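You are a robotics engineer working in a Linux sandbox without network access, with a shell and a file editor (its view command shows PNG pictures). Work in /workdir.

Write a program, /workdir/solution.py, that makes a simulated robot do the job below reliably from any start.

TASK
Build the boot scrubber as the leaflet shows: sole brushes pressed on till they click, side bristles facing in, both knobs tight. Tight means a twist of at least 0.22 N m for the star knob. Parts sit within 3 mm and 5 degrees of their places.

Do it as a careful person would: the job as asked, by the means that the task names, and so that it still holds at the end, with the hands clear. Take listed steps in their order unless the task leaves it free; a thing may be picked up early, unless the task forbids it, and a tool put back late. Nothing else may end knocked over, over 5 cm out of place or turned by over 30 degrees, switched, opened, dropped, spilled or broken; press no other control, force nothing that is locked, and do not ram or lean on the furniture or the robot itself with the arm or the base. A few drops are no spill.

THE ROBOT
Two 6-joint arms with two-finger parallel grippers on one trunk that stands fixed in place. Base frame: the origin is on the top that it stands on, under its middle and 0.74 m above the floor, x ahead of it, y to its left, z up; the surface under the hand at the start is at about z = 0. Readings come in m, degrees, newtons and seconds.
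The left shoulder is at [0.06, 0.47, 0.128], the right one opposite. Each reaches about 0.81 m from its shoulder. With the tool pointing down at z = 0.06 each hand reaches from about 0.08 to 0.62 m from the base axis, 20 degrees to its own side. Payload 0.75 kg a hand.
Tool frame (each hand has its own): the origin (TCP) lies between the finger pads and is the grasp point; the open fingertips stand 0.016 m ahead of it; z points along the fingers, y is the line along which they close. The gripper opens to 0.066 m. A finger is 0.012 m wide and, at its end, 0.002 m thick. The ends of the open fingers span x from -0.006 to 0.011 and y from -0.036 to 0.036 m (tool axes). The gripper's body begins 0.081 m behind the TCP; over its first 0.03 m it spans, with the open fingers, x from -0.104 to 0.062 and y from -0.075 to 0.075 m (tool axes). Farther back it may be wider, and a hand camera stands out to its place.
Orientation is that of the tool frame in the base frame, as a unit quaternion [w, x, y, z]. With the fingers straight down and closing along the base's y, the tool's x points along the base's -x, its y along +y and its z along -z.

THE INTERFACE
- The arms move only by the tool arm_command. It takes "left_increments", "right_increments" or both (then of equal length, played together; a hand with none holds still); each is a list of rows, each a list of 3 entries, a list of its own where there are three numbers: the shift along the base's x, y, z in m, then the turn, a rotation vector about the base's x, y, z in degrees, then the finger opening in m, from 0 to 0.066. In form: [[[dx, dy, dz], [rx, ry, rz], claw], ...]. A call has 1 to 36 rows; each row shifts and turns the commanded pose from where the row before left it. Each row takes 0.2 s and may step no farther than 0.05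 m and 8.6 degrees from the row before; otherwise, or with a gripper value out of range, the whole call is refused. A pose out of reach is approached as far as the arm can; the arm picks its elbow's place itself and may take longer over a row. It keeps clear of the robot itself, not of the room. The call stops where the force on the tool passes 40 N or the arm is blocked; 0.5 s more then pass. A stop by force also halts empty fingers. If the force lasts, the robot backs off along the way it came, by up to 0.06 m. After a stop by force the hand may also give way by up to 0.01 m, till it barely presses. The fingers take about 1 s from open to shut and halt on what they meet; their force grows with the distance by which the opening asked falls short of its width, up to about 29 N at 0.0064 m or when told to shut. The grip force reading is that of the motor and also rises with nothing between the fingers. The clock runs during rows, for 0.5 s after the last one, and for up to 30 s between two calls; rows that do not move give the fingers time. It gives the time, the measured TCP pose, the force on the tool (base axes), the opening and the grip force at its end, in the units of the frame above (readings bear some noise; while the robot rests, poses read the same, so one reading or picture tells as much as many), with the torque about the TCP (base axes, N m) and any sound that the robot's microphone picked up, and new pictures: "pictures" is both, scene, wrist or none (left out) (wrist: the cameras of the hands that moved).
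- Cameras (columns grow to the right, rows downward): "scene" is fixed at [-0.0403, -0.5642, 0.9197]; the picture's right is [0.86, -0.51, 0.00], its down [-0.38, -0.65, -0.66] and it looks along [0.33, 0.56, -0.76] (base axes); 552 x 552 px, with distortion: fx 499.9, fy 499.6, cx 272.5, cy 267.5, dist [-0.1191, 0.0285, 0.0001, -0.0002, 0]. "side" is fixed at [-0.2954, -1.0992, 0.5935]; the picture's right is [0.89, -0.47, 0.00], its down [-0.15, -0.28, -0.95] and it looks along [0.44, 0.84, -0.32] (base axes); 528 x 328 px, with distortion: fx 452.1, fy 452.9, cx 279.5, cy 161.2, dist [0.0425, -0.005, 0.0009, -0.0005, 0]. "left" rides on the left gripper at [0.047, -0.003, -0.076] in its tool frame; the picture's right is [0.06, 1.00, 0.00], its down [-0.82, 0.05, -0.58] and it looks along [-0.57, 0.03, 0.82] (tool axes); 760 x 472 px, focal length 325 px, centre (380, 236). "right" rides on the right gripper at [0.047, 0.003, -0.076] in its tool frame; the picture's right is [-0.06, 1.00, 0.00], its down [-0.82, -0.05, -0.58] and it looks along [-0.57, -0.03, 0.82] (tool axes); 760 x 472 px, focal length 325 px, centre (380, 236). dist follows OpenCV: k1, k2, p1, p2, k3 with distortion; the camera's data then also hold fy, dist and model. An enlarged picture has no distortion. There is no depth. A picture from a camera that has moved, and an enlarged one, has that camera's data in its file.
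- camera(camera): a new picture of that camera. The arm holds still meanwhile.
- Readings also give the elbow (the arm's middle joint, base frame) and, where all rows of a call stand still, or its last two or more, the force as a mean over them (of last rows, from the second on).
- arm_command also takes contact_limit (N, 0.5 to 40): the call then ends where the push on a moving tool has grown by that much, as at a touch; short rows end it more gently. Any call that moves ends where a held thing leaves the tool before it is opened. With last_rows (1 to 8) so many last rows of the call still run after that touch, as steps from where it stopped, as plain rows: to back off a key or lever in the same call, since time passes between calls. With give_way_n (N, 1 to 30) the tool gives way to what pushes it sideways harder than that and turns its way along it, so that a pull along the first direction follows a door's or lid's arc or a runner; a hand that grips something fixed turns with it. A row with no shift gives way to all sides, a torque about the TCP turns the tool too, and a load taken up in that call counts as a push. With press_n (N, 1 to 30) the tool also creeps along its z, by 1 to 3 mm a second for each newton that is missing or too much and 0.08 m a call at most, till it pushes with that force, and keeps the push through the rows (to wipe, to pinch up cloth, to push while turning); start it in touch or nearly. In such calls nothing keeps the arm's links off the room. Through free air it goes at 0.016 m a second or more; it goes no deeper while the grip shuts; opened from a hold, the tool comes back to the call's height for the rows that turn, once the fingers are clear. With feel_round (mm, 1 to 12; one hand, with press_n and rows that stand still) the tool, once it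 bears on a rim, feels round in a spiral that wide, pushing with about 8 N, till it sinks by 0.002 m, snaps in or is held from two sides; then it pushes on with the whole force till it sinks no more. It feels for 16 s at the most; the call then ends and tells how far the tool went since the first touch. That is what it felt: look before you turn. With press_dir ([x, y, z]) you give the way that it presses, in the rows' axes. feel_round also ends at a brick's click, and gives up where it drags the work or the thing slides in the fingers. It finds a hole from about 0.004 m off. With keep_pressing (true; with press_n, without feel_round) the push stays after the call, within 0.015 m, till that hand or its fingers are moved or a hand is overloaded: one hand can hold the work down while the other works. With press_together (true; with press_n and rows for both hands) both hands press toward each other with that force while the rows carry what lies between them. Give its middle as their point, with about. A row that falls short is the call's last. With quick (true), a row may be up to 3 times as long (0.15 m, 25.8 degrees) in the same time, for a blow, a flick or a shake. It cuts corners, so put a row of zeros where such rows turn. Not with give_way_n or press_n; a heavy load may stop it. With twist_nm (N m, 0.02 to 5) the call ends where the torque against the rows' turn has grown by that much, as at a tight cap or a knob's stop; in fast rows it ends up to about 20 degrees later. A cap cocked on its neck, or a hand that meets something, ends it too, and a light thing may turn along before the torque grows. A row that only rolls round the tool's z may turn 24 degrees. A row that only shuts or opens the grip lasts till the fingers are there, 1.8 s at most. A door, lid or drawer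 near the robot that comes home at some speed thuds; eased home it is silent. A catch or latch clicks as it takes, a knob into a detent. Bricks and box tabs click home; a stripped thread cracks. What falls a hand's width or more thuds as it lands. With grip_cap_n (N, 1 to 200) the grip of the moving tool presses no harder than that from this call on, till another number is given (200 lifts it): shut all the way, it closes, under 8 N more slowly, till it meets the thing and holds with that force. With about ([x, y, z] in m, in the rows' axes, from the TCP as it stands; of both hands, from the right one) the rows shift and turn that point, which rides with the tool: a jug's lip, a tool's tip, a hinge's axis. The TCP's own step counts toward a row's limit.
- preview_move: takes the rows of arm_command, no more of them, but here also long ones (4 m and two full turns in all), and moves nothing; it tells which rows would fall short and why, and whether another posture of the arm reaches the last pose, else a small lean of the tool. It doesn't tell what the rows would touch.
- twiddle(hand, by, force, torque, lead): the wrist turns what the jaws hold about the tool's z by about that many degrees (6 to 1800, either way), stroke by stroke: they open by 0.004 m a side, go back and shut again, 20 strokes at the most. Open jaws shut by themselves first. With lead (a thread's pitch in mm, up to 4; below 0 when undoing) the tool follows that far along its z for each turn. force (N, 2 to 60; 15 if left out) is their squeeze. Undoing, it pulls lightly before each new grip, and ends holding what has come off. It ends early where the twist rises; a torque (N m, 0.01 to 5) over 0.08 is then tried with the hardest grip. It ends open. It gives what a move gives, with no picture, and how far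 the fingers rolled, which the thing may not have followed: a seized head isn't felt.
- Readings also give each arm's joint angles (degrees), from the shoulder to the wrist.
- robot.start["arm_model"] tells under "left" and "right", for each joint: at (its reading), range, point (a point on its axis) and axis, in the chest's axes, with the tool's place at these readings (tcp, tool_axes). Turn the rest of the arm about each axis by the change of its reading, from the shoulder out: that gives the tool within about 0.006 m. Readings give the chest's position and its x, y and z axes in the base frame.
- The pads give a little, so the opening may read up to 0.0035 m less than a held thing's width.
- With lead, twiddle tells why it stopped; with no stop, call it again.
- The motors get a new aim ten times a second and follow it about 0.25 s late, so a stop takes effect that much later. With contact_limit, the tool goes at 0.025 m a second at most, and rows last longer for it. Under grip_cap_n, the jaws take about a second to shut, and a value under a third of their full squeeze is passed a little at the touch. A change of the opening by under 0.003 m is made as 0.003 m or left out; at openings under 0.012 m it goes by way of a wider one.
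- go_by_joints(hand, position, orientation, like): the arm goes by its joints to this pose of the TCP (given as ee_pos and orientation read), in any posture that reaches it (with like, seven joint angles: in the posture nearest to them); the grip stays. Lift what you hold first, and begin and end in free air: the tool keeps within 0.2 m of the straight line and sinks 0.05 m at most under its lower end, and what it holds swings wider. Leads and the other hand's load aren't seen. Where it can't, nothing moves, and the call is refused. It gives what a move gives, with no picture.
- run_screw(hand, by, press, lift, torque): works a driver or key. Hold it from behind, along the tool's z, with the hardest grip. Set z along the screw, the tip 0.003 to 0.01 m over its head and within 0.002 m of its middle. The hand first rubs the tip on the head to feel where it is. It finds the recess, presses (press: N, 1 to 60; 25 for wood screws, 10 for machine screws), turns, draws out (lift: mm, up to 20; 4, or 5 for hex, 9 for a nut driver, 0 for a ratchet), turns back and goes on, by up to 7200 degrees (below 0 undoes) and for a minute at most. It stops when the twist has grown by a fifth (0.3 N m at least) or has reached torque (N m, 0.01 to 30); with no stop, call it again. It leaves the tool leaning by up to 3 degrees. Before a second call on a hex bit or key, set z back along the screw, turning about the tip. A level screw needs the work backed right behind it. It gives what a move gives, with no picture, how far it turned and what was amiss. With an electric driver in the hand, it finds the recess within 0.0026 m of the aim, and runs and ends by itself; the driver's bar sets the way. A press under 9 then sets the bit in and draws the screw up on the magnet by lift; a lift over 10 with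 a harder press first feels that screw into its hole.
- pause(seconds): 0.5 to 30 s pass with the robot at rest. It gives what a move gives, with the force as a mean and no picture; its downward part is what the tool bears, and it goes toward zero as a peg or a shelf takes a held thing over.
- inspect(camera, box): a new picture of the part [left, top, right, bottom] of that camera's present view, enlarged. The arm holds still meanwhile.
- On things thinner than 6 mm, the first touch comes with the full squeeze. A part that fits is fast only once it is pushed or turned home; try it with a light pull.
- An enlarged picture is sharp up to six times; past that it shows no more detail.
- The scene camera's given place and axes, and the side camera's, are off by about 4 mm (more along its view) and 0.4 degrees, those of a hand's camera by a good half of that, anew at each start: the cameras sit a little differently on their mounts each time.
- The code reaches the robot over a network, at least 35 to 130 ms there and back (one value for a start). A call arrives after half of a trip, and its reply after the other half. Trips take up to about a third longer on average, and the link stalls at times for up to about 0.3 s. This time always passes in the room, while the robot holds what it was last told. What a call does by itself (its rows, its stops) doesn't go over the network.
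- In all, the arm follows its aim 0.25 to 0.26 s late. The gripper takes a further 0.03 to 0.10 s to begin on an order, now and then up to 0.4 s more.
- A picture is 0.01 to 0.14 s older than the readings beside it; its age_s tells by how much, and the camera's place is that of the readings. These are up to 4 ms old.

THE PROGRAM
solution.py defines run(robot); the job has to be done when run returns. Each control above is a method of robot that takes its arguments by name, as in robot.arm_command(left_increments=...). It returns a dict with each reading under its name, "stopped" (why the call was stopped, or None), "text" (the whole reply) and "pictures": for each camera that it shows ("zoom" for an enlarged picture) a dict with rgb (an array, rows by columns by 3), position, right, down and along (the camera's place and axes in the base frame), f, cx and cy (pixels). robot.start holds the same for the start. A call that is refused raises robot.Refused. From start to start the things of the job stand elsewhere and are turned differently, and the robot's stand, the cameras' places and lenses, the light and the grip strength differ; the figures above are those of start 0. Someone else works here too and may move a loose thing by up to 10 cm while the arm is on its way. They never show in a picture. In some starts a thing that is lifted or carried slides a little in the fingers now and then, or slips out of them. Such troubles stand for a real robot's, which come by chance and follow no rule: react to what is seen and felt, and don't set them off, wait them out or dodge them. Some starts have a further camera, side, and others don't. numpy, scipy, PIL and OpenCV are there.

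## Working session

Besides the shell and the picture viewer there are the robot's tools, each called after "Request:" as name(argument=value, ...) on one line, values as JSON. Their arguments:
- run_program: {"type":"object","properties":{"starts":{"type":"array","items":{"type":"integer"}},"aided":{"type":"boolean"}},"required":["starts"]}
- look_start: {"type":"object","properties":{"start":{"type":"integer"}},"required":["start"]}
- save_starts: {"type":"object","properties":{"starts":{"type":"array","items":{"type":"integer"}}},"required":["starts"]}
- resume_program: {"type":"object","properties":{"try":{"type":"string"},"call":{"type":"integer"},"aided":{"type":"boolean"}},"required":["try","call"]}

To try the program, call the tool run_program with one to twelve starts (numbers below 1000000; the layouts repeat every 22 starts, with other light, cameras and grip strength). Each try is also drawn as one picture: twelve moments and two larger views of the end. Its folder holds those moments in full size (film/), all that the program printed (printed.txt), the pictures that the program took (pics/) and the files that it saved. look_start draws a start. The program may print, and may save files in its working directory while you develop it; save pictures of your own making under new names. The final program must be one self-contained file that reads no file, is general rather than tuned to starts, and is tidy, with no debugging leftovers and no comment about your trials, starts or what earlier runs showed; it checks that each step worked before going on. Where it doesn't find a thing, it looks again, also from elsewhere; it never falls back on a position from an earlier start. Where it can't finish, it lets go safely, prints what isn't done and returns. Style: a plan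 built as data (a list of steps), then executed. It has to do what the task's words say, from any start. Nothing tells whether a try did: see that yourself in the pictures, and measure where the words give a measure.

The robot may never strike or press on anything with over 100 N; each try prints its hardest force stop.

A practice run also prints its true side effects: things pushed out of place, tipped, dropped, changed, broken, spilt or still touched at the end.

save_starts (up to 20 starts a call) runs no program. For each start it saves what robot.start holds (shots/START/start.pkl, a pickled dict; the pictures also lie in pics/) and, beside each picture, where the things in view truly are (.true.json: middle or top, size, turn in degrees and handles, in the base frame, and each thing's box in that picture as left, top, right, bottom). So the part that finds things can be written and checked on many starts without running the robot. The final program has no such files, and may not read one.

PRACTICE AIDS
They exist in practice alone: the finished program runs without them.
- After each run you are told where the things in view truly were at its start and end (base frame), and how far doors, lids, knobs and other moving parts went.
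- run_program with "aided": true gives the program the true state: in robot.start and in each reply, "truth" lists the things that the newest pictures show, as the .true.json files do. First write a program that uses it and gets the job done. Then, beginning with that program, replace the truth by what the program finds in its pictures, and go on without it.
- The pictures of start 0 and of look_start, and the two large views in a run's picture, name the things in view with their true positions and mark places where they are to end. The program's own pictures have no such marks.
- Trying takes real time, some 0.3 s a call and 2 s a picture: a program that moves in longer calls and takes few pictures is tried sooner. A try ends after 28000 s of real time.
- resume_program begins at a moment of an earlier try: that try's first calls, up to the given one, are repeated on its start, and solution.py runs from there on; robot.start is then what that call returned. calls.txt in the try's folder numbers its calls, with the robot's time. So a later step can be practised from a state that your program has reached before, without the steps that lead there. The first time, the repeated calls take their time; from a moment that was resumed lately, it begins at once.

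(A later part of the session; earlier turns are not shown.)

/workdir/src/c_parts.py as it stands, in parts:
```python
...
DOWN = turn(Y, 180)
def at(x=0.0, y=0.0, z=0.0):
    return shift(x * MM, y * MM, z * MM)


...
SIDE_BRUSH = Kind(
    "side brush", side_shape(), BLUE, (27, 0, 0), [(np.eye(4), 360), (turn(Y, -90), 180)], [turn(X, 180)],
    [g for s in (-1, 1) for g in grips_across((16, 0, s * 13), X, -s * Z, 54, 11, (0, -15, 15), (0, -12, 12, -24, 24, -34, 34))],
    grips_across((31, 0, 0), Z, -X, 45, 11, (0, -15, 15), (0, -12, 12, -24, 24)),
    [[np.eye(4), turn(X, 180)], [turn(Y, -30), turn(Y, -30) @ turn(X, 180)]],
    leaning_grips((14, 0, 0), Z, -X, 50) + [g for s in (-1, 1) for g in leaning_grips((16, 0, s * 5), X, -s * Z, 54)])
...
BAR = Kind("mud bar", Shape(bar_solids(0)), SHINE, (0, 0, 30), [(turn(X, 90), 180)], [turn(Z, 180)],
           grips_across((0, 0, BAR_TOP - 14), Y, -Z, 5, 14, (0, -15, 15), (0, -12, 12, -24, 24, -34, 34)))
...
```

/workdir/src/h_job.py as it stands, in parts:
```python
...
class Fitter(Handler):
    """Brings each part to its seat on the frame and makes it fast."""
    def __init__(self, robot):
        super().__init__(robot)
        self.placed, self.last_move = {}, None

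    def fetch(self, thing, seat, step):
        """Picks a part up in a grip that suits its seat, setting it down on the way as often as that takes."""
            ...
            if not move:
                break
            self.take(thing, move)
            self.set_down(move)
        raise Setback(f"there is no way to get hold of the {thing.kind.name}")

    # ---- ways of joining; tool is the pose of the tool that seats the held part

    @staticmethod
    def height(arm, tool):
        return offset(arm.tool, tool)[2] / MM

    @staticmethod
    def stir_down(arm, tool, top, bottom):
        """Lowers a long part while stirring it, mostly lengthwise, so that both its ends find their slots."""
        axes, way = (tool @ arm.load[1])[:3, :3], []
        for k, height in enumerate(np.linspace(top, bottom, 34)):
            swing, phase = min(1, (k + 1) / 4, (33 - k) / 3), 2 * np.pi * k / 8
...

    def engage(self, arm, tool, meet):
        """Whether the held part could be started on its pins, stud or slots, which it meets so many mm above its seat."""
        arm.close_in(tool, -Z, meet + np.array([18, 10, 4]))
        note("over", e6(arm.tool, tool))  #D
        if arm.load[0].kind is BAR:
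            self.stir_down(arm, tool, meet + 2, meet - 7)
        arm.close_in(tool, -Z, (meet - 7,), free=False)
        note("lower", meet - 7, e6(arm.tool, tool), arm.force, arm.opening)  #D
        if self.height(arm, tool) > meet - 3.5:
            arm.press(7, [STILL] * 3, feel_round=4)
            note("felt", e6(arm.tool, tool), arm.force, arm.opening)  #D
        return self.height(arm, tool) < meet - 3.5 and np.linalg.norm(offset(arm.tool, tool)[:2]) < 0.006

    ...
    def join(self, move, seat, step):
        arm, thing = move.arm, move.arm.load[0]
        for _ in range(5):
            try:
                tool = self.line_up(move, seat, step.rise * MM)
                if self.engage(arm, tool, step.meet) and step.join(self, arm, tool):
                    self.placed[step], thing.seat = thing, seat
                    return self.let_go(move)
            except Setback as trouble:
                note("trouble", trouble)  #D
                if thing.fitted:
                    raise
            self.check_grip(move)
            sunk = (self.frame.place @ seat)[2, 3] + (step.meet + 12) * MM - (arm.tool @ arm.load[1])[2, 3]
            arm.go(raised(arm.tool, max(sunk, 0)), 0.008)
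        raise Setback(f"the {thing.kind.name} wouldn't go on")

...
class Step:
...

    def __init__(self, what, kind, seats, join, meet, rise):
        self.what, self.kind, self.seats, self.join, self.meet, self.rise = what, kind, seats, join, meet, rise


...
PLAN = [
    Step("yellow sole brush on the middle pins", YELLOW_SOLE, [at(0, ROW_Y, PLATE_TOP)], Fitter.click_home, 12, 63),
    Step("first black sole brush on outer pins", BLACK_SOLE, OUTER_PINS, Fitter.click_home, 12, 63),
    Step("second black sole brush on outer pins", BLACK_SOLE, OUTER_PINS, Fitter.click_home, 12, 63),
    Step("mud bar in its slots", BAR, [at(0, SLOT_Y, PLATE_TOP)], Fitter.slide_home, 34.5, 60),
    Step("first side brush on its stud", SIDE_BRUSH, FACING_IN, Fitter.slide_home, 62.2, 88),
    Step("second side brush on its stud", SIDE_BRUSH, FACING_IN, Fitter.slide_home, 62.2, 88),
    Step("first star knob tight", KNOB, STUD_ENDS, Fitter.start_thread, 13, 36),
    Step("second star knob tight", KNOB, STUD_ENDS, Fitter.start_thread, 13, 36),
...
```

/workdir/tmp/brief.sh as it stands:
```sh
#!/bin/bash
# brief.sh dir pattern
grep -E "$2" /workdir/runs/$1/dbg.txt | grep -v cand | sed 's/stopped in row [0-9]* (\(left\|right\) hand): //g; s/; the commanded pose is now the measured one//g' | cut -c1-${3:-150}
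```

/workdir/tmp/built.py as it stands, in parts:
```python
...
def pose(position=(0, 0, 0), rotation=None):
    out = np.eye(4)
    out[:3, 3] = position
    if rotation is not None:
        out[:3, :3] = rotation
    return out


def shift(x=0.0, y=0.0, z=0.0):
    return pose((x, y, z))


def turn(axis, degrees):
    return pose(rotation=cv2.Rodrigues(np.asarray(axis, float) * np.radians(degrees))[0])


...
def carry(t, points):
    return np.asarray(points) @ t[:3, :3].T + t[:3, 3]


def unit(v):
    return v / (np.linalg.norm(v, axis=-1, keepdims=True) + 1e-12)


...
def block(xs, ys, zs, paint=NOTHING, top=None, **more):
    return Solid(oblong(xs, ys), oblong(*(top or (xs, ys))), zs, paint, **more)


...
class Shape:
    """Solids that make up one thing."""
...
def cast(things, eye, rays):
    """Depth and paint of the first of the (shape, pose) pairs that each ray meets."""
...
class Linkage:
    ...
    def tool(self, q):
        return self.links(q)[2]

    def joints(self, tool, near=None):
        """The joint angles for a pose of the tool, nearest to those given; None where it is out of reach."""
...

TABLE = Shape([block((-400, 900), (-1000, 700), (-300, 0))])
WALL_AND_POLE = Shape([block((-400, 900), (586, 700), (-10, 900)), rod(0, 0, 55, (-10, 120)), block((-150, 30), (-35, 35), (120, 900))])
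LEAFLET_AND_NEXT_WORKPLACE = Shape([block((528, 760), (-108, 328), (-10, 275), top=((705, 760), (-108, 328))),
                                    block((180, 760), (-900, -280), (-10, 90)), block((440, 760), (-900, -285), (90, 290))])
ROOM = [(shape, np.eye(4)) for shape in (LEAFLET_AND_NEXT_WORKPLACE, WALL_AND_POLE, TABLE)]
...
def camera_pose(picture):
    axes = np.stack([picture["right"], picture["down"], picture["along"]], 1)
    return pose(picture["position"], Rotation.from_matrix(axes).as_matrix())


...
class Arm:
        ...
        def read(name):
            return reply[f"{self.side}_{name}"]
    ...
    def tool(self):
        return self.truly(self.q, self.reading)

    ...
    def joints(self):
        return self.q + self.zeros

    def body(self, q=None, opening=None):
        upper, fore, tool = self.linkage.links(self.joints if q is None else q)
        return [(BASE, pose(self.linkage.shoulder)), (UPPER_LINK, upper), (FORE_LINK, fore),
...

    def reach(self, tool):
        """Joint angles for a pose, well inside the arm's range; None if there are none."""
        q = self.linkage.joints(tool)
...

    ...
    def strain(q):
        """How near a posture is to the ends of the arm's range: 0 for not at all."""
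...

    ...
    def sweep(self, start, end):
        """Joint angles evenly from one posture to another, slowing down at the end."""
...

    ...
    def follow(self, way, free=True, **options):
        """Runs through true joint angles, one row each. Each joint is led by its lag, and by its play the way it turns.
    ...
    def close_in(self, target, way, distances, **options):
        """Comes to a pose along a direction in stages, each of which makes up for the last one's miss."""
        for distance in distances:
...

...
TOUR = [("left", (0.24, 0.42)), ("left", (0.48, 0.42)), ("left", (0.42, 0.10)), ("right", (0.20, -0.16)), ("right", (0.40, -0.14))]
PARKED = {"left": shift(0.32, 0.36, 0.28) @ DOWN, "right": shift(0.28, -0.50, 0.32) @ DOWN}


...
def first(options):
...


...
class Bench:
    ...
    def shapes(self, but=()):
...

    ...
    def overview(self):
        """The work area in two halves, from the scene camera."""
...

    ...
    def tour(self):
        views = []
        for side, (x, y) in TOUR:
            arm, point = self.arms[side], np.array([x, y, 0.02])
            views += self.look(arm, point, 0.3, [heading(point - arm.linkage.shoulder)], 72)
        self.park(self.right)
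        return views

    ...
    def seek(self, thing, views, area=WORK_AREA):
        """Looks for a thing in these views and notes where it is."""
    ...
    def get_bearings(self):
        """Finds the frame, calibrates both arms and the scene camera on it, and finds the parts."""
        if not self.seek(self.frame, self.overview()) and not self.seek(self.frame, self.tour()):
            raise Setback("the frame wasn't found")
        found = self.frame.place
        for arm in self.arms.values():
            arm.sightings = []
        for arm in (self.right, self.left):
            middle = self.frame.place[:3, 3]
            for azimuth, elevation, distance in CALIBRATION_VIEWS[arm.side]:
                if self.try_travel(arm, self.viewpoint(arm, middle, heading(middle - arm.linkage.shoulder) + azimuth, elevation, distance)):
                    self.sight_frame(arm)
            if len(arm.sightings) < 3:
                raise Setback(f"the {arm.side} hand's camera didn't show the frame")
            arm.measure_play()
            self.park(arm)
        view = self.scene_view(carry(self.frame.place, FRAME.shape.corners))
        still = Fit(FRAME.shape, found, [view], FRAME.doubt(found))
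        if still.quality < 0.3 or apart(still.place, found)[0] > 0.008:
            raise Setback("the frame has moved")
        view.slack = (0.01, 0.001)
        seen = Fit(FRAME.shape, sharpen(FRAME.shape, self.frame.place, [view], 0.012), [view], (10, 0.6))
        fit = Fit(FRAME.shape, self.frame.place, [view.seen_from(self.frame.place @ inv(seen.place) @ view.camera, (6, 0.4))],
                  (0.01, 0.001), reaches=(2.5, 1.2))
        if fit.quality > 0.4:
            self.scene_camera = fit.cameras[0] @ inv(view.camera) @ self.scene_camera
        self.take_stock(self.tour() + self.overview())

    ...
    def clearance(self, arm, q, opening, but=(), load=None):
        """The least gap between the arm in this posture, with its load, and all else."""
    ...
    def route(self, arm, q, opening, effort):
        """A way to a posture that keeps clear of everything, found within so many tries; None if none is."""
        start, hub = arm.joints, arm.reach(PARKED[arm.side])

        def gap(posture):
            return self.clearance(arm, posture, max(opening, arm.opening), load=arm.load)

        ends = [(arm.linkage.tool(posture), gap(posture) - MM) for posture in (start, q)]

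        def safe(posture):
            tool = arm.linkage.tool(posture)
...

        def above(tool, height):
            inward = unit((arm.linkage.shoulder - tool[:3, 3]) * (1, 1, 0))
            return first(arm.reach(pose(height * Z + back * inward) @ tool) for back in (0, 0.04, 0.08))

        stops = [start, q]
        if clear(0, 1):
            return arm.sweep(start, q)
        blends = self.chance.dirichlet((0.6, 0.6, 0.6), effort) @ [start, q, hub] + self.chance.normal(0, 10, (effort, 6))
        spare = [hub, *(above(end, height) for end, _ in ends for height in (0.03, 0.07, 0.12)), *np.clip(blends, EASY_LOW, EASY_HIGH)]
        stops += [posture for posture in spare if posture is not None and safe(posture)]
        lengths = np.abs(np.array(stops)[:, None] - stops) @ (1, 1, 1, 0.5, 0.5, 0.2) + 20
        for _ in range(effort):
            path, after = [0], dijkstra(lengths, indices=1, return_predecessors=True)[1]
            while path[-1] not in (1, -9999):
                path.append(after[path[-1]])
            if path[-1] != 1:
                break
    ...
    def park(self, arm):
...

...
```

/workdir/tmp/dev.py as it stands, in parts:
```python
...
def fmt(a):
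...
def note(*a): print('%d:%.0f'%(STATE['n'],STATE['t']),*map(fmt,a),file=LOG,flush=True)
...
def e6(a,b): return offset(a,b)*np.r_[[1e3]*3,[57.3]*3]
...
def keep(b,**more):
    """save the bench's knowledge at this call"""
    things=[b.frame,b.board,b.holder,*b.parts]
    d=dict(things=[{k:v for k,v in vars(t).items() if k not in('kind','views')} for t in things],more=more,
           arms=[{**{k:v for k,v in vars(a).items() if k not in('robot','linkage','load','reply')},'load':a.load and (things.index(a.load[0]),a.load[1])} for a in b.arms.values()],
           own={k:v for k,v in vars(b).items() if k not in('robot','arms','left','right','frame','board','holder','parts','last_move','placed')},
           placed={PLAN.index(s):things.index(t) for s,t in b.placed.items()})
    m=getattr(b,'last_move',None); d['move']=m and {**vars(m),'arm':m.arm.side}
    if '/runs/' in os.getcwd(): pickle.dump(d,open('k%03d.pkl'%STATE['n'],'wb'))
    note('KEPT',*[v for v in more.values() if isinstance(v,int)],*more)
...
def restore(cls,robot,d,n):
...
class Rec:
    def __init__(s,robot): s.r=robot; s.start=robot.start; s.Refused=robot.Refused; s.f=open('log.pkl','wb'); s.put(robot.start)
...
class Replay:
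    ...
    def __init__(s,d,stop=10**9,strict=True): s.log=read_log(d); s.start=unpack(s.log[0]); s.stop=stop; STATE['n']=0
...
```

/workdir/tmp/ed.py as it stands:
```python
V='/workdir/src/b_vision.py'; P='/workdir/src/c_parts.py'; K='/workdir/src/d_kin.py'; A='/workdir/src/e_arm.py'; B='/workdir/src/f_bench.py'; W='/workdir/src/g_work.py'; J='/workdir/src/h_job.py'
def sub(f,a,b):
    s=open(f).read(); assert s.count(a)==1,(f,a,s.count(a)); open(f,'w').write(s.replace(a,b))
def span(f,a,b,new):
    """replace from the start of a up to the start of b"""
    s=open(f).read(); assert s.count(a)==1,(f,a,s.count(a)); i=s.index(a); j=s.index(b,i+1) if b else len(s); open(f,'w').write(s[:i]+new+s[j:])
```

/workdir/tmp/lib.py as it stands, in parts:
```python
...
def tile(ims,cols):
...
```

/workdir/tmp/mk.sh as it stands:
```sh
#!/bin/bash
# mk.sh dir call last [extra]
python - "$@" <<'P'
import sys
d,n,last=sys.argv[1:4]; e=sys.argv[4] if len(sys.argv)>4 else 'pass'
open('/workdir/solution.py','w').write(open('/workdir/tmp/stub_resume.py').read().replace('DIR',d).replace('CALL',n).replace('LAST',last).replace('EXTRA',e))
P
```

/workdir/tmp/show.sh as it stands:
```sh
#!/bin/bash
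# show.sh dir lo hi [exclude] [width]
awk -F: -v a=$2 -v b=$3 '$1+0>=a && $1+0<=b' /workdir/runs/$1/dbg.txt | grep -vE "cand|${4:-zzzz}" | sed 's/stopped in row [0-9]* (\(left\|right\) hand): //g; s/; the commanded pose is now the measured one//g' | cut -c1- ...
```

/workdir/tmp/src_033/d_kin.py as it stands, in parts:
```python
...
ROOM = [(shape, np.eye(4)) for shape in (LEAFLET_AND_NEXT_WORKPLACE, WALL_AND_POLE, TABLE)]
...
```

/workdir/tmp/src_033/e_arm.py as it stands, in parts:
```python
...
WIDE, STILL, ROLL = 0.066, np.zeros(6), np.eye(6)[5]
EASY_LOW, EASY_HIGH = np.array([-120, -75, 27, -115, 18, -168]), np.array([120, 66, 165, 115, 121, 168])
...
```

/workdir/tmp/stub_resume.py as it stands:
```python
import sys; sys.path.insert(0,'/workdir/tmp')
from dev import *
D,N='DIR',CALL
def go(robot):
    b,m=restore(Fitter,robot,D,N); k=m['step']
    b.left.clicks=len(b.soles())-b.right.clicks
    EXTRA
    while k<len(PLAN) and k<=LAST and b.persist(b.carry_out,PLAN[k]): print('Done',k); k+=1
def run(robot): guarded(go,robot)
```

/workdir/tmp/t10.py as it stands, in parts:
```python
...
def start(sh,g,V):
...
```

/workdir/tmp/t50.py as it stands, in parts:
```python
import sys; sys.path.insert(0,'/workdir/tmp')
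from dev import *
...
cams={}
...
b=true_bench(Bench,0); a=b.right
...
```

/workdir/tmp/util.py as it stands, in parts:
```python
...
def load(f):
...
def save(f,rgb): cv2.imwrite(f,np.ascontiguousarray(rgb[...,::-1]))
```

```bash
cd /workdir; cat > tmp/e1.py <<'E'
import sys; sys.path.insert(0,'/workdir/tmp')
from ed import *
span(J,'''    @staticmethod
    def stir_down''','''    def engage(''','''    def tip_in(self, arm, tool, meet):
        """Starts the bar in its slots: one end first, which is pushed against its slot's end while the other is lowered."""
        hold = arm.load[1] @ next(self.bar_ends)

        def held(along, aside, height, swing, tilt):
            return tool @ hold @ at(along, aside, height) @ turn(Z, swing) @ turn(Y, tilt) @ inv(hold)

        arm.close_in(held(-4.5, 0, 0, 0, 4), -Z, meet + np.array([18, 10, 4]))
        way = [held(-4.5, 1.5 * np.sin(np.pi * k / 3), meet + 2 - 8 * k / 18, 0, 4) for k in range(1, 19)]
        way += [held(along, 0, meet - 6, 0, 4) for along in range(-3, 4)]
        way += [held(3, 0, meet - 6, 0.6 * np.sin(np.pi * k / 3), 4 - 4.5 * k / 24) for k in range(1, 25)]
        arm.follow([arm.linkage.joints(place, arm.joints) for place in way], free=False)
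        arm.close_in(tool, -Z, (meet - 10,), free=False)
        note("tipped", e6(arm.tool, tool), arm.force, arm.opening)  #D
        return self.height(arm, tool) < meet - 3.5

''')
sub(J,'''        if arm.load[0].kind is BAR:
            self.stir_down(arm, tool, meet + 2, meet - 7)
''','')
sub(J,"on its pins, stud or slots, which it meets","on its pins or stud, which it meets")
sub(J,'''        self.placed, self.last_move = {}, None
''','''        self.placed, self.last_move = {}, None
        self.bar_ends = itertools.cycle([at(90), turn(Z, 180) @ at(90)])
''')
sub(J,"if self.engage(arm, tool, step.meet) and step.join(self, arm, tool):","if step.start(self, arm, tool, step.meet) and step.join(self, arm, tool):")
sub(J,'''    def __init__(self, what, kind, seats, join, meet, rise):
        self.what, self.kind, self.seats, self.join, self.meet, self.rise = what, kind, seats, join, meet, rise
''','''    def __init__(self, what, kind, seats, start, join, meet, rise):
        self.what, self.kind, self.seats, self.start, self.join, self.meet, self.rise = what, kind, seats, start, join, meet, rise
''')
s=open(J).read()
s=s.replace("Fitter.click_home, 12","Fitter.engage, Fitter.click_home, 12").replace("Fitter.slide_home, 34.5","Fitter.tip_in, Fitter.slide_home, 34.5").replace("Fitter.slide_home, 62.2","Fitter.engage, Fitter.slide_home, 62.2").replace("Fitter.start_thread, 13","Fitter.engage, Fitter.start_thread, 13")
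open(J,'w').write(s)
sub('/workdir/tmp/dev.py',"'last_move','placed')}","'last_move','placed','bar_ends')}")
E
python tmp/e1.py; cat >> tmp/t50.py <<'E'
print()
cands=[]
for waist in (20,0,-20,-45,-70,-90):
  for out in (.22,.3,.38,.46):
    for z in (.18,.25,.32,.4):
      for lean in (0,40,75):
        t=pose(a.linkage.shoulder*(1,1,0))@turn(Z,waist)@shift(out,0,z)@turn(Y,-lean)@DOWN; q=a.reach(t)
        if q is not None and a.strain(q)<.3 and b.clearance(a,q,WIDE)>=.03 : cands.append(((waist,out,z,lean),q))
print(len(cands))
M=np.array([[[np.isfinite(cast(a.body(q,WIDE),cams[s][0],P-cams[s][0])[0]).mean() for P in (pts,pts2)] for n,q in cands] for s in sorted(cams)])
cost=3*M[...,0]+M[...,1]
for i,s in enumerate(sorted(cams)):
    k=cost[i].argmin()
    if s in (4,13,15,19,27,29,33,37,38,40): print(s,cands[k][0],cands[k][1].round(),(M[i,k]*100).round())
for k in cost.mean(0).argsort()[:8]: print(cands[k][0],cands[k][1].round(),(M[:,k].mean(0)*100).round(),(M[:,k].max(0)*100).round())
E
python tmp/t50.py | tail -19
```

```text
129
4 (-70, 0.46, 0.18, 0) [-70.  20.  71.  -0.  88.   0.] [0. 0.]
13 (0, 0.22, 0.18, 40) [  0. -54. 148.   0.  46.   0.] [0. 0.]
15 (-90, 0.46, 0.18, 0) [-90.  20.  71.  -0.  88.   0.] [0. 0.]
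19 (-70, 0.46, 0.18, 0) [-70.  20.  71.  -0.  88.   0.] [0. 0.]
27 (-90, 0.46, 0.25, 0) [-90.  22.  55.  -0. 103.   0.] [ 0. 19.]
29 (-70, 0.46, 0.18, 0) [-70.  20.  71.  -0.  88.   0.] [0. 0.]
33 (-90, 0.46, 0.25, 0) [-90.  22.  55.  -0. 103.   0.] [ 0. 10.]
37 (-70, 0.46, 0.18, 0) [-70.  20.  71.  -0.  88.   0.] [0. 0.]
38 (-70, 0.46, 0.18, 0) [-70.  20.  71.  -0.  88.   0.] [0. 0.]
40 (-70, 0.46, 0.25, 0) [-70.  22.  55.  -0. 103.  -0.] [0. 3.]
(-90, 0.46, 0.25, 0) [-90.  22.  55.  -0. 103.   0.] [0. 1.] [ 0. 19.]
(-70, 0.46, 0.25, 0) [-70.  22.  55.  -0. 103.  -0.] [0. 1.] [ 0. 20.]
(-90, 0.46, 0.18, 0) [-90.  20.  71.  -0.  88.   0.] [0. 1.] [ 0. 22.]
(-70, 0.46, 0.18, 0) [-70.  20.  71.  -0.  88.   0.] [0. 1.] [ 0. 25.]
(-90, 0.38, 0.18, 0) [-90.   4.  94.  -0.  82.  -0.] [0. 5.] [ 7. 54.]
(-90, 0.38, 0.25, 0) [-90.   4.  81.  -0.  95.   0.] [0. 5.] [ 7. 57.]
(-70, 0.38, 0.18, 0) [-70.   4.  94.  -0.  82.   0.] [0. 5.] [ 7. 62.]
(0, 0.22, 0.18, 40) [  0. -54. 148.   0.  46.   0.] [0. 6.] [ 0. 65.]
```

```bash
cd /workdir; python - <<'E'
import sys; sys.path.insert(0,'/workdir/tmp')
from dev import *
ims=[]
for s,c in ((4,'scene'),(7,'scene'),(27,'scene'),(0,'right'),(3,'side'),(13,'side')):
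    p=pickle.load(open(f'/workdir/shots/{s}/start.pkl','rb'))['pictures'][c]; im=p['rgb']; ims.append(cv2.resize(im,None,fx=500/max(im.shape),fy=500/max(im.shape))); print(s,c,np.round(p['position'],2))
save('/workdir/tmp/x.png',tile(ims,3))
E
```

```text
4 scene [-0.54 -0.93  1.41]
7 scene [-0.53 -0.74  1.58]
27 scene [-0.47 -1.25  1.18]
0 right [ 0.25 -0.47  0.4 ]
3 side [-0.38 -0.68  0.37]
13 side [ 0.4  -0.92  0.45]
```

View /workdir/tmp/x.png

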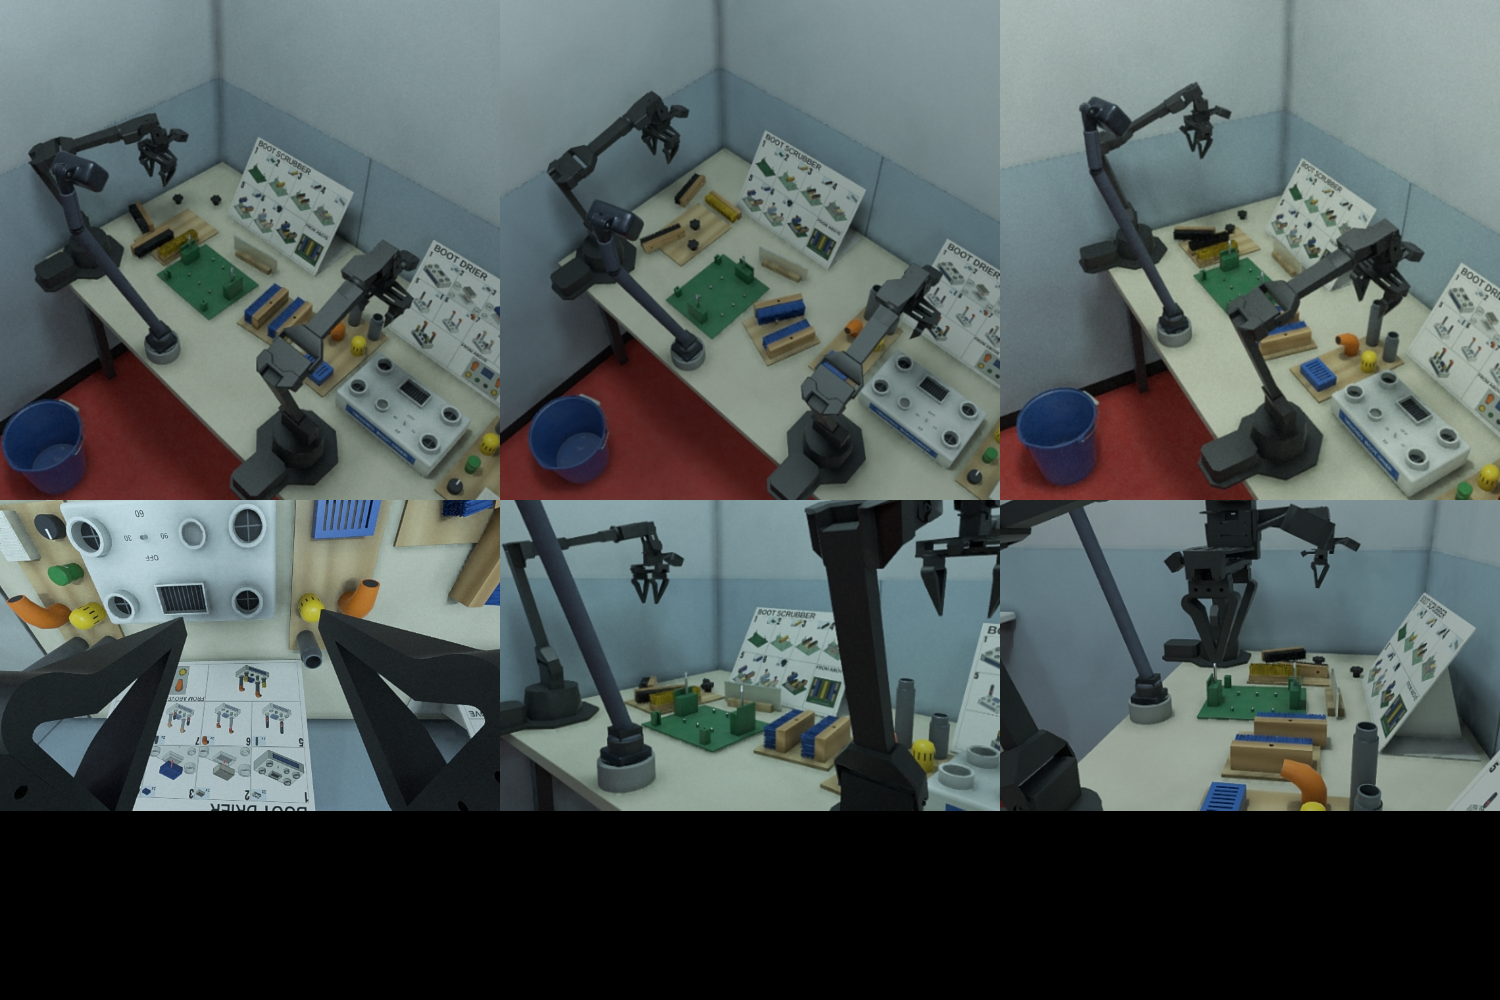

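```bash
cd /workdir; cat > tmp/e1.py <<'E'
import sys; sys.path.insert(0,'/workdir/tmp')
from ed import *
sub(B,'''PARKED = {"left": shift(0.32, 0.36, 0.28) @ DOWN, "right": shift(0.28, -0.50, 0.32) @ DOWN}
''','''HUBS = {"left": shift(0.32, 0.36, 0.28) @ DOWN, "right": shift(0.28, -0.50, 0.32) @ DOWN}
PARKED = {"left": HUBS["left"], "right": shift(0.10, -0.90, 0.27) @ turn(Z, -85) @ DOWN}
''')
sub(B,"start, hub = arm.joints, arm.reach(PARKED[arm.side])","start, hub = arm.joints, arm.reach(HUBS[arm.side])")
sub(B,'''        if not self.seek(self.frame, self.overview()) and''','''        self.park(self.right)
        if not self.seek(self.frame, self.overview()) and''')
sub(K,"block((180, 760), (-900, -280), (-10, 90)), block((440, 760), (-900, -285), (90, 290))","block((180, 760), (-1100, -280), (-10, 90)), block((440, 760), (-1100, -285), (90, 290))")
sub(K,"block((-400, 900), (-1000, 700), (-300, 0))","block((-400, 900), (-1100, 700), (-300, 0))")
E
python tmp/e1.py; tmp/brief.sh 030_start32 "KEPT|SETBACK|seek side" 110 | sed -n 8,60p
```

```text
105:234 KEPT 1 step
139:316 KEPT 1 seat step
172:386 KEPT 2 step
206:450 SETBACK the left arm was stopped: the held thing left the tool
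210:456 KEPT 2 step
224:478 KEPT 2 seat step
226:482 SETBACK the part isn't held as it should be
230:488 KEPT 2 step
244:514 KEPT 2 seat step
293:618 KEPT 3 step
308:649 KEPT 3 seat step
403:850 KEPT 4 step
410:862 seek side brush <464.0 -151.9 21.9|y-115.4 t0.4>
428:926 seek side brush <425.4 -109.1 23.5|y-90.4 t6.8>
436:948 KEPT 4 seat step
458:996 KEPT 5 step
465:1006 seek side brush <165.5 -145.6 29.6|y32.4 t5.3>
472:1020 KEPT 5 seat step
474:1023 SETBACK the part isn't held as it should be
478:1032 KEPT 5 step
481:1032 seek side brush <144.6 -85.0 11.9|y-111.2 t89.0>
485:1041 seek side brush <144.0 -80.6 3.1|y-111.6 t89.4>
504:1082 seek side brush <441.9 -157.4 1.6|y-111.2 t90.7>
524:1121 seek side brush <441.5 -151.6 0.2|y-111.4 t90.6>
544:1159 seek side brush <442.3 -136.0 1.3|y-96.5 t89.3>
565:1202 seek side brush <443.0 -141.2 1.1|y-96.8 t90.5>
582:1238 SETBACK there is no way to get hold of the side brush
585:1248 KEPT 5 step
593:1263 seek side brush <456.6 -153.3 2.2|y98.1 t91.4>
614:1304 seek side brush <440.3 -141.6 -0.8|y98.1 t89.0>
635:1348 seek side brush <438.3 -151.7 0.2|y97.9 t89.2>
654:1398 seek side brush <459.1 -165.9 14.3|y126.5 t86.9>
673:1438 seek side brush <463.4 -166.7 -0.4|y-142.9 t89.9>
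689:1470 SETBACK there is no way to get hold of the side brush
691:1473 KEPT q
691:1473 SETBACK in recover there is no clear way
691:1473 KEPT 5 step
698:1488 seek side brush <439.0 -185.6 1.9|y-142.9 t89.2>
718:1536 seek side brush <445.1 -169.2 -0.6|y127.2 t88.4>
736:1567 seek side brush <437.6 -164.6 4.9|y126.5 t88.7>
756:1602 seek side brush <437.0 -165.8 5.2|y126.5 t87.0>
776:1638 seek side brush <435.6 -150.7 5.1|y126.6 t87.1>
791:1668 SETBACK there is no way to get hold of the side brush
795:1681 KEPT 5 step
802:1692 seek side brush <451.0 -154.2 2.9|y171.7 t89.3>
823:1740 seek side brush <472.5 -200.9 1.2|y171.5 t89.3>
844:1787 seek side brush <438.4 -226.4 33.1|y171.7 t1.3>
846:1796 SETBACK the side brush has moved
```

```bash
cd /workdir; tmp/show.sh 030_start32 684 697 "stage" 170; tmp/show.sh 030_start32 840 870 "stage" 170;  tmp/mk.sh 030_start32 478 5
```

```text
684:1462 set 2 [0.25 0.41 4.11 0.28 -0.41 0.13] [-1.00 0.50 -1.00]
685:1463 set -2 [0.53 0.59 -0.90 0.06 -0.12 -0.12] [-0.50 -0.10 1.50]
686:1464 set -5 [1.22 1.39 -1.29 0.39 -0.38 -0.01] [0.70 -0.70 10.4]
688:1468 let go <441.7 -183.4 10.3|y-142.9 t90.0> [-1.80 -0.90 0.30] 0
689:1470 SETBACK there is no way to get hold of the side brush
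691:1473 noway right [36.8 23.7 73.7 0.08 82.1 -0.11] [-7.74 -23.3 95.3 0.00 108.0 -7.74]
691:1473 KEPT q
691:1473 SETBACK in recover there is no clear way
691:1473 KEPT 5 step
692:1473 frame 0.749 [-0.05 -0.17 0.00 0.00 0.00 -0.01]
696:1483 route 3 1
842:1780 route 3 6
844:1787 seek side brush <438.4 -226.4 33.1|y171.7 t1.3>
844:1787 ground 0 [7.31 7.70 7.70 7.72] <438.4 -226.4 33.1|y171.7 t1.3>
844:1787 plan side brush 42 2.7 right <16.0 16.0 17.9|y0.0 t168.0> <292.8 14.5 84.6|y177.4 t0.2> 0.066 0.065
844:1787 route 3 7
846:1796 pre <435.3 -221.5 32.9|y171.8 t1.0> (0.222 0.765 0.282) [-3.08 4.87 -0.23 -0.12 0.38 0.09]
846:1796 SETBACK the side brush has moved
848:1799 route 3 2
849:1804 real 1.51e+03 cpu 194
```

Request:
resume_program(try="030_start32", call=478)

```text
start 32: the program ran to its end; ended at 1187 s after 73 calls; force stops 0; side effects: none; picture: runs/036_start32/film.png
truly, at the start (base frame, m): scrubber frame middle [0.276, 0.116, 0.061], turned -93.0 degrees; mud bar middle [0.481, 0.074, 0.038], turned -88.0 degrees; blue side brush middle [0.447, -0.144, 0.025], turned -25.0 degrees; blue side brush middle [0.172, -0.158, 0.032], turned 122.0 degrees; black sole brush middle [0.29, 0.355, 0.031], turned -90.0 degrees; yellow sole brush middle [0.29, 0.291, 0.031], turned -90.0 degrees; black sole brush middle [0.314, 0.48, 0.022], turned 62.0 degrees; star knob middle [0.502, 0.379, 0.015], turned -153.0 degrees; star knob middle [0.421, 0.512, 0.015], turned 67.0 degrees; yellow glove cap middle [0.4, -0.385, 0.036], turned -90.0 degrees; blower unit middle [0.316, -0.6, 0.043], turned -90.0 degrees; blue filter cover middle [0.26, -0.348, 0.022], turned -90.0 degrees; orange boot nozzle middle [0.383, -0.311, 0.048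], turned -90.0 degrees; short tube middle [0.475, -0.385, 0.052], turned -90.0 degrees; long tube middle [0.475, -0.311, 0.082], turned -90.0 degrees; cover board middle [0.36, -0.348, 0.012], turned -90.0 degrees
truly, at the end (base frame, m): scrubber frame middle [0.275, 0.117, 0.061], turned -93.0 degrees; mud bar middle [0.187, 0.122, 0.038], turned -93.0 degrees; blue side brush middle [0.297, 0.199, 0.085], turned 87.0 degrees; blue side brush middle [0.289, 0.033, 0.085], turned -92.0 degrees; black sole brush middle [0.291, 0.066, 0.031], turned -93.0 degrees; yellow sole brush middle [0.293, 0.116, 0.031], turned -93.0 degrees; black sole brush middle [0.296, 0.166, 0.031], turned 87.0 degrees; star knob middle [0.502, 0.379, 0.015], turned -153.0 degrees; star knob middle [0.421, 0.512, 0.015], turned 67.0 degrees; sole brush board middle [0.33, 0.355, 0.004], turned -90.0 degrees; air filter middle [0.26, -0.892, 0.019], turned 0.0 degrees; handle board middle [0.26, -1.08, 0.074], turned 0.0 degrees; long green panel middle [0.26, -1.12, 0.029], turned 0.0 degrees; orange boot nozzle middle [0.383, -0.889, 0.048], turned -90.0 degrees; filter board middle [0.36, -0.852, 0.012], turned -90.0 degrees; long green panel middle [0.26, -1.16, 0.029], turned 0.0 degrees
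Done 5
```

```bash
cd /workdir; tmp/show.sh 036_start32 478 700 "frame|route|in step|measure|slid" 150 | head -60
```

```text
481:0 seek side brush <145.2 -85.6 12.6|y-111.3 t87.7>
485:1042 seek side brush <143.5 -80.9 3.1|y-111.5 t89.7>
485:1042 ground 0 [-8.28 -8.03 -7.69 -7.44] <144.1 -81.3 10.6|y-111.5 t89.3>
485:1042 plan side brush 0
485:1042 stage 2 4038
485:1042 plan side brush 39 1.8 right <36.0 0.0 0.0|y0.0 t90.0> <131.6 -170.0 27.2|y-90.0 t150.0> 0.066 0.056
487:1050 pre <144.5 -80.2 10.4|y-111.4 t89.3> (0.748 0.493 0.653) [0.46 1.11 -0.16 0.22 -0.07 0.06]
490:1055 at grip [0.17 -0.31 0.75 1.46 1.69 1.87] [-0.50 -0.60 1.10]
491:1057 shut 0.0455 0.045 [0.10 0.10 7.50] [0.33 -0.17 -0.84 0.04 -0.08 -0.11]
492:1059 lifted 0.0455 [-0.70 1.20 -4.70]
496:1068 set 2 [0.41 -0.45 2.90 -0.09 -0.18 -0.06] [0.20 -0.50 0.90]
497:1069 set -2 [0.40 -0.29 -1.29 -0.06 -0.29 -0.16] [-0.20 -1.60 0.00]
498:1071 set -5 [0.39 -0.30 -2.09 0.25 -0.15 0.04] [-0.40 -3.30 8.50]
500:1074 let go <132.1 -170.2 25.0|y-90.0 t149.8> [-0.30 0.70 0.70] 0
505:1086 seek side brush <113.8 -169.6 6.1|y90.2 t91.4>
505:1086 ground 0 [-5.64 -5.44 -4.41 -4.21] <113.8 -170.0 10.7|y90.2 t91.7>
505:1086 plan side brush 0
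505:1086 stage 2 4052
505:1086 plan side brush 21 2.4 right <36.0 0.0 0.0|y0.0 t90.0> <433.4 -155.0 27.2|y90.0 t150.0> 0.066 0.056
507:1093 pre <116.0 -173.5 10.5|y90.3 t91.7> (0.765 0.568 0.622) [2.16 -3.56 -0.20 0.01 -0.09 0.10]
510:1098 at grip [0.14 0.12 -0.58 3.21 1.30 -1.20] [0.80 0.80 1.40]
511:1100 shut 0.0456 0.045 [0.20 0.60 8.40] [-0.35 -0.75 -0.62 -0.24 -0.18 0.06]
512:1102 lifted 0.0456 [0.70 -0.60 -3.10]
516:1111 set 2 [-0.24 0.11 2.55 -0.16 -0.19 0.09] [-0.10 0.70 -0.40]
517:1112 set -2 [-0.57 -0.14 -2.56 -0.34 0.01 0.07] [-1.00 -1.90 1.40]
518:1114 set -5 [0.10 1.54 -2.80 -0.23 -0.35 0.51] [-0.30 -0.90 2.70]
520:1116 let go <433.6 -153.3 24.4|y90.5 t150.4> [-0.90 -1.70 1.90] 0
525:1128 seek side brush <420.3 -152.5 23.6|y-91.9 t7.8>
525:1128 ground 0 [-2.75 -2.52 -2.06 -1.98] <420.3 -152.3 25.6|y-91.9 t7.8>
525:1128 plan side brush 36 3 right <16.0 1.0 17.9|y0.0 t168.0> <292.8 14.3 84.6|y177.4 t0.1> 0.066 0.065
527:1133 pre <420.2 -153.4 25.3|y-91.8 t7.5> (0.958 0.953 0.855) [-0.13 -1.15 -0.27 -0.12 -0.35 0.09]
530:1139 at grip [-1.56 -0.52 -3.34 7.89 -6.78 2.01] [0.50 -0.50 1.70]
531:1140 shut 0.0536 0.054 [1.60 -0.50 8.80] [0.81 0.90 3.19 0.44 -0.55 0.05]
532:1142 lifted 0.0536 [0.00 -0.30 -3.90]
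532:1142 KEPT 5 seat step
539:1154 over [-0.38 0.24 58.5 -0.58 0.21 0.23]
540:1156 lower 55.2 [-0.12 0.98 50.9 -0.47 0.09 0.25] [2.90 7.40 0.20] 0.0536
543:1166 eased [-1.05 -0.42 1.66 1.47 -0.88 0.32] [2.70 5.20 -2.50]
544:1168 let go <291.1 14.9 85.8|y177.9 t1.7> [0.50 2.30 -0.70] 0
551:1187 SEAT side brush 0.933 [-0.18 -0.39 0.65 -0.07 -0.03 0.17]
551:1187 real 123 cpu 12.6
```

```bash
cd /workdir; sed -i 's/turn(Y, -30), turn(Y, -30) @/turn(Y, -28), turn(Y, -28) @/' src/c_parts.py; cat > tmp/t51.py <<'E'
import sys; sys.path.insert(0,'/workdir/tmp')
from dev import *
import dev,io
class R: start={}
b,m=restore(Fitter,R,'030_start32',691); a=b.right
print(a.joints.round(),fmt(a.tool),a.opening,a.claw,b.clearance(a,a.joints,a.claw),[ (t.kind.name,fmt(t.place)) for t in b.parts if t.kind is SIDE_BRUSH])
body=a.body(); pts=np.vstack([carry(p,s.probes) for s,p in body[1:]])
print([round(s.gap(p,pts),4) for s,p in ROOM+b.shapes()])
dev.LOG=io.StringIO()
for q in (m['q'],a.reach(PARKED['right'])):
    t=time.time(); print([len(b.route(a,q,a.claw,20) or []) for k in range(10)],[len(b.route(a,q,a.claw,120) or []) for k in range(4)],time.time()-t)
E
python tmp/t51.py
```

```text
[37. 24. 74.  0. 82. -0.] <440.1 -185.7 139.9|y126.9 t179.5> 0.066 0.066 0.024353948653717372 [('side brush', '<300.8 212.4 86.6|y-3.1 t0.1>'), ('side brush', '<441.8 -183.2 8.9|y-142.9 t90.0>')]
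[np.float64(0.0241), 0.03, 0.03, 0.03, 0.03, 0.03, 0.03, 0.03, 0.03, 0.03, 0.03, 0.03, 0.03, 0.03]Traceback (most recent call last):
  File "/workdir/tmp/t51.py", line 10, in <module>
    for q in (m['q'],a.reach(PARKED['right'])):
              ~^^^^^
KeyError: 'q'
```

```bash
cd /workdir; sed -i "s/m\['q'\]/a.reach(HUBS['right'])/" tmp/t51.py; python tmp/t51.py | tail -2
```

```text
[27, 0, 0, 0, 0, 0, 0, 0, 24, 0] [24, 24, 22, 0] 6.829055547714233
[0, 0, 0, 0, 0, 0, 0, 0, 0, 0] [42, 0, 41, 0] 8.211398124694824
```

```bash
cd /workdir; cat > tmp/e1.py <<'E'
import sys; sys.path.insert(0,'/workdir/tmp')
from ed import *
sub(B,'''        def above(tool, height):
            inward = unit((arm.linkage.shoulder - tool[:3, 3]) * (1, 1, 0))
            return first(arm.reach(pose(height * Z + back * inward) @ tool) for back in (0, 0.04, 0.08))
''','''        def drawn_back(tool):
            inward = unit((arm.linkage.shoulder - tool[:3, 3]) * (1, 1, 0))
            return [arm.reach(pose(up * Z + back * inward) @ tool) for up in (0.03, 0.07, 0.12) for back in (0, 0.06, 0.14)]
''')
sub(B,"spare = [hub, *(above(end, height) for end, _ in ends for height in (0.03, 0.07, 0.12)), *np.clip(blends, EASY_LOW, EASY_HIGH)]",
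"spare = [hub, *drawn_back(ends[0][0]), *drawn_back(ends[1][0]), *np.clip(blends, EASY_LOW, EASY_HIGH)]")
E
python tmp/e1.py; python tmp/t51.py | tail -2
```

```text
[0, 0, 0, 0, 0, 0, 0, 0, 22, 0] [22, 0, 21, 19] 6.770654678344727
[0, 0, 0, 0, 0, 0, 0, 0, 0, 0] [0, 0, 0, 0] 7.86834454536438
```

```bash
cd /workdir; cat >> tmp/t51.py <<'E'
E
sed -i '/^for q in/,$d' tmp/t51.py; cat >> tmp/t51.py <<'E'
hub=a.reach(HUBS['right']); tool=a.tool; inward=unit((a.linkage.shoulder - tool[:3, 3]) * (1, 1, 0))
def worst(p,q): return min(b.clearance(a,x,WIDE) for x in a.sweep(p,q))
for up in (.03,.07,.12):
    for back in (0,.06,.14):
        q=a.reach(pose(up*Z+back*inward)@tool)
        print(up,back,q is not None and (q.round(),round(worst(a.joints,q),3),round(worst(q,hub),3),round(worst(q,a.reach(PARKED['right'])),3)))
print(worst(hub,a.reach(PARKED['right'])))
E
python tmp/t51.py | tail -10
```

```text
0.03 0 (array([37., 23., 69.,  0., 88., -0.]), np.float64(0.024), np.float64(-0.033), np.float64(-0.094))
0.03 0.06 (array([37., 11., 87.,  0., 82., -0.]), np.float64(0.003), np.float64(-0.019), np.float64(-0.067))
0.03 0.14 (array([ 37.,  -4., 106.,   0.,  78.,  -0.]), np.float64(0.004), np.float64(0.008), np.float64(-0.032))
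0.07 0 (array([37., 23., 61.,  0., 95., -0.]), np.float64(0.024), np.float64(-0.028), np.float64(-0.083))
0.07 0.06 (array([37., 10., 80.,  0., 89., -0.]), np.float64(0.003), np.float64(-0.013), np.float64(-0.054))
0.07 0.14 (array([37., -5., 99.,  0., 85., -0.]), np.float64(0.003), 0.03, np.float64(-0.021))
0.12 0 (array([ 37.,  26.,  46.,   0., 107.,  -0.]), np.float64(0.027), np.float64(-0.014), np.float64(-0.044))
0.12 0.06 (array([37., 11., 69.,  0., 99., -0.]), np.float64(0.008), np.float64(0.004), np.float64(-0.043))
0.12 0.14 (array([37., -5., 90.,  0., 95., -0.]), np.float64(0.005), 0.03, np.float64(-0.009))
0.03
```

```bash
cd /workdir; cat > tmp/e1.py <<'E'
import sys; sys.path.insert(0,'/workdir/tmp')
from ed import *
span(K,"LEAFLET_AND_NEXT_WORKPLACE = ","ROOM = ",'''LEAFLET_AND_NEXT_WORKPLACE = Shape([*(block((528, 760), ys, (-10, 275), top=((705, 760), ys)) for ys in ((-108, 328), (-1100, -360))),
                                    block((180, 760), (-1100, -280), (-10, 100)), block((445, 760), (-1100, -285), (100, 180))])
''')
E
python tmp/e1.py; python tmp/t51.py | tail -10 | cut -c1-150; python - <<'E'
import sys; sys.path.insert(0,'/workdir/tmp')
from dev import *
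ims=[]
for s in (4,27,15):
    p=pickle.load(open(f'/workdir/shots/{s}/start.pkl','rb'))['pictures']['scene']; im=p['rgb'].copy()
    M=np.array([[p['f'],0,p['cx']],[0,p['f'],p['cy']],[0,0,1.]]); cam=camera_pose(p)
    for so in ROOM[0][0].solids:
        for a,b_,*_ in so.edges:
            P=carry(inv(cam),np.linspace(a,b_,60)); P=P[(P[:,2]>.1)&(np.abs(P[:,:2]/P[:,2:])<.8).all(1)]
            if len(P):
                for u in cv2.projectPoints(P,np.zeros(3),np.zeros(3),M,np.array(p.get('dist',[0]*5),float))[0][:,0]: cv2.circle(im,tuple(u.round().astype(int).tolist()),0,(255,0,255),-1)
    h=im.shape[0]; ims.append(cv2.resize(im[h//5:,h//3:],(460,550),interpolation=cv2.INTER_CUBIC))
save('/workdir/tmp/x.png',tile(ims,3))
E
```

```text
0.03 0 (array([37., 23., 69.,  0., 88., -0.]), 0.03, np.float64(0.015), np.float64(-0.015))
0.03 0.06 (array([37., 11., 87.,  0., 82., -0.]), np.float64(0.02), np.float64(0.018), np.float64(-0.015))
0.03 0.14 (array([ 37.,  -4., 106.,   0.,  78.,  -0.]), np.float64(0.019), 0.03, np.float64(0.01))
0.07 0 (array([37., 23., 61.,  0., 95., -0.]), 0.03, 0.03, np.float64(0.018))
0.07 0.06 (array([37., 10., 80.,  0., 89., -0.]), np.float64(0.026), 0.03, np.float64(0.017))
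0.07 0.14 (array([37., -5., 99.,  0., 85., -0.]), np.float64(0.021), 0.03, np.float64(0.029))
0.12 0 (array([ 37.,  26.,  46.,   0., 107.,  -0.]), 0.03, 0.03, 0.03)
0.12 0.06 (array([37., 11., 69.,  0., 99., -0.]), 0.03, 0.03, 0.03)
0.12 0.14 (array([37., -5., 90.,  0., 95., -0.]), np.float64(0.025), 0.03, 0.03)
0.03
```

View /workdir/tmp/x.png

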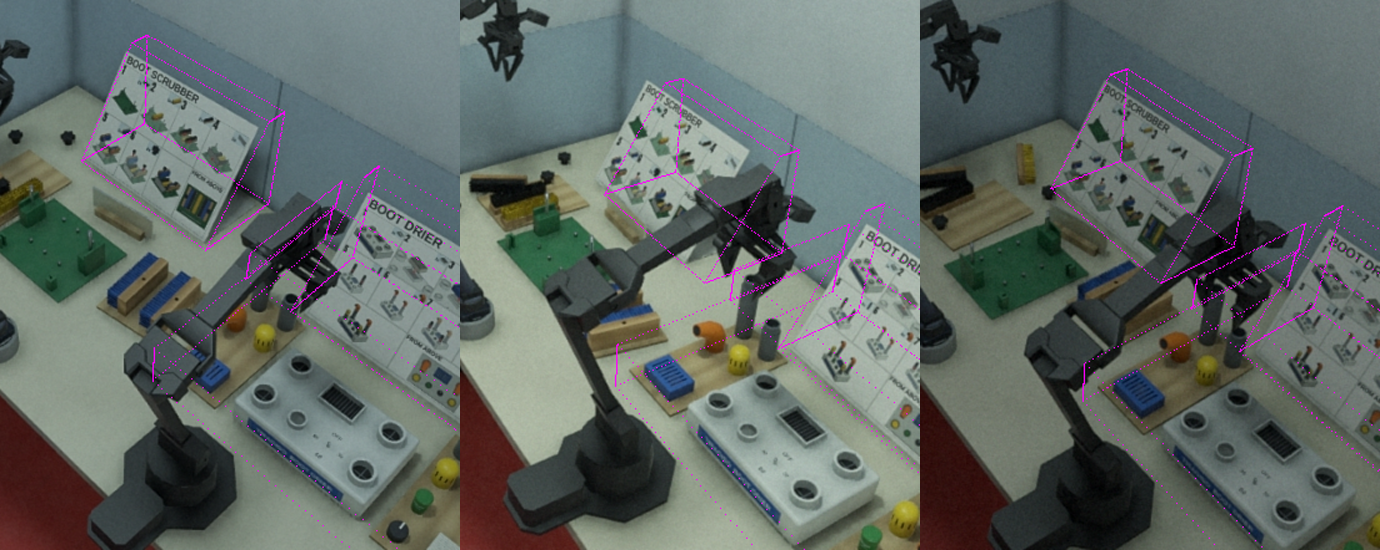

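```bash
cd /workdir; cat > tmp/t52.py <<'E'
import sys; sys.path.insert(0,'/workdir/tmp')
from dev import *
ims=[]
for s in [*range(22),27,33]:
    p=pickle.load(open(f'/workdir/shots/{s}/start.pkl','rb'))['pictures']['scene']; im=p['rgb'].copy()
    M=np.array([[p['f'],0,p['cx']],[0,p['f'],p['cy']],[0,0,1.]]); cam=camera_pose(p)
    # rectify onto the table plane around the leaflet's foot
    xs,ys=np.meshgrid(np.linspace(.66,.44,110),np.linspace(.42,-.2,310),indexing='ij'); P=carry(inv(cam),np.c_[xs.ravel(),ys.ravel(),0*xs.ravel()])
    u=cv2.projectPoints(P,np.zeros(3),np.zeros(3),M,np.array(p.get('dist',[0]*5),float))[0][:,0].reshape(110,310,2).astype(np.float32)
    o=cv2.remap(im,u,None,cv2.INTER_CUBIC); o=np.clip(255*(o/255.)**.8,0,255).astype(np.uint8)
    for y in (.328,-.108): cv2.circle(o,(int((.42-y)/.002),int((.66-.528)/.002)),2,(255,0,255),-1)
    cv2.putText(o,str(s),(2,12),0,.45,(255,0,0),1); ims.append(o)
save('/workdir/tmp/x.png',tile(ims,4))
E
python tmp/t52.py
```

```text
(no output)
```

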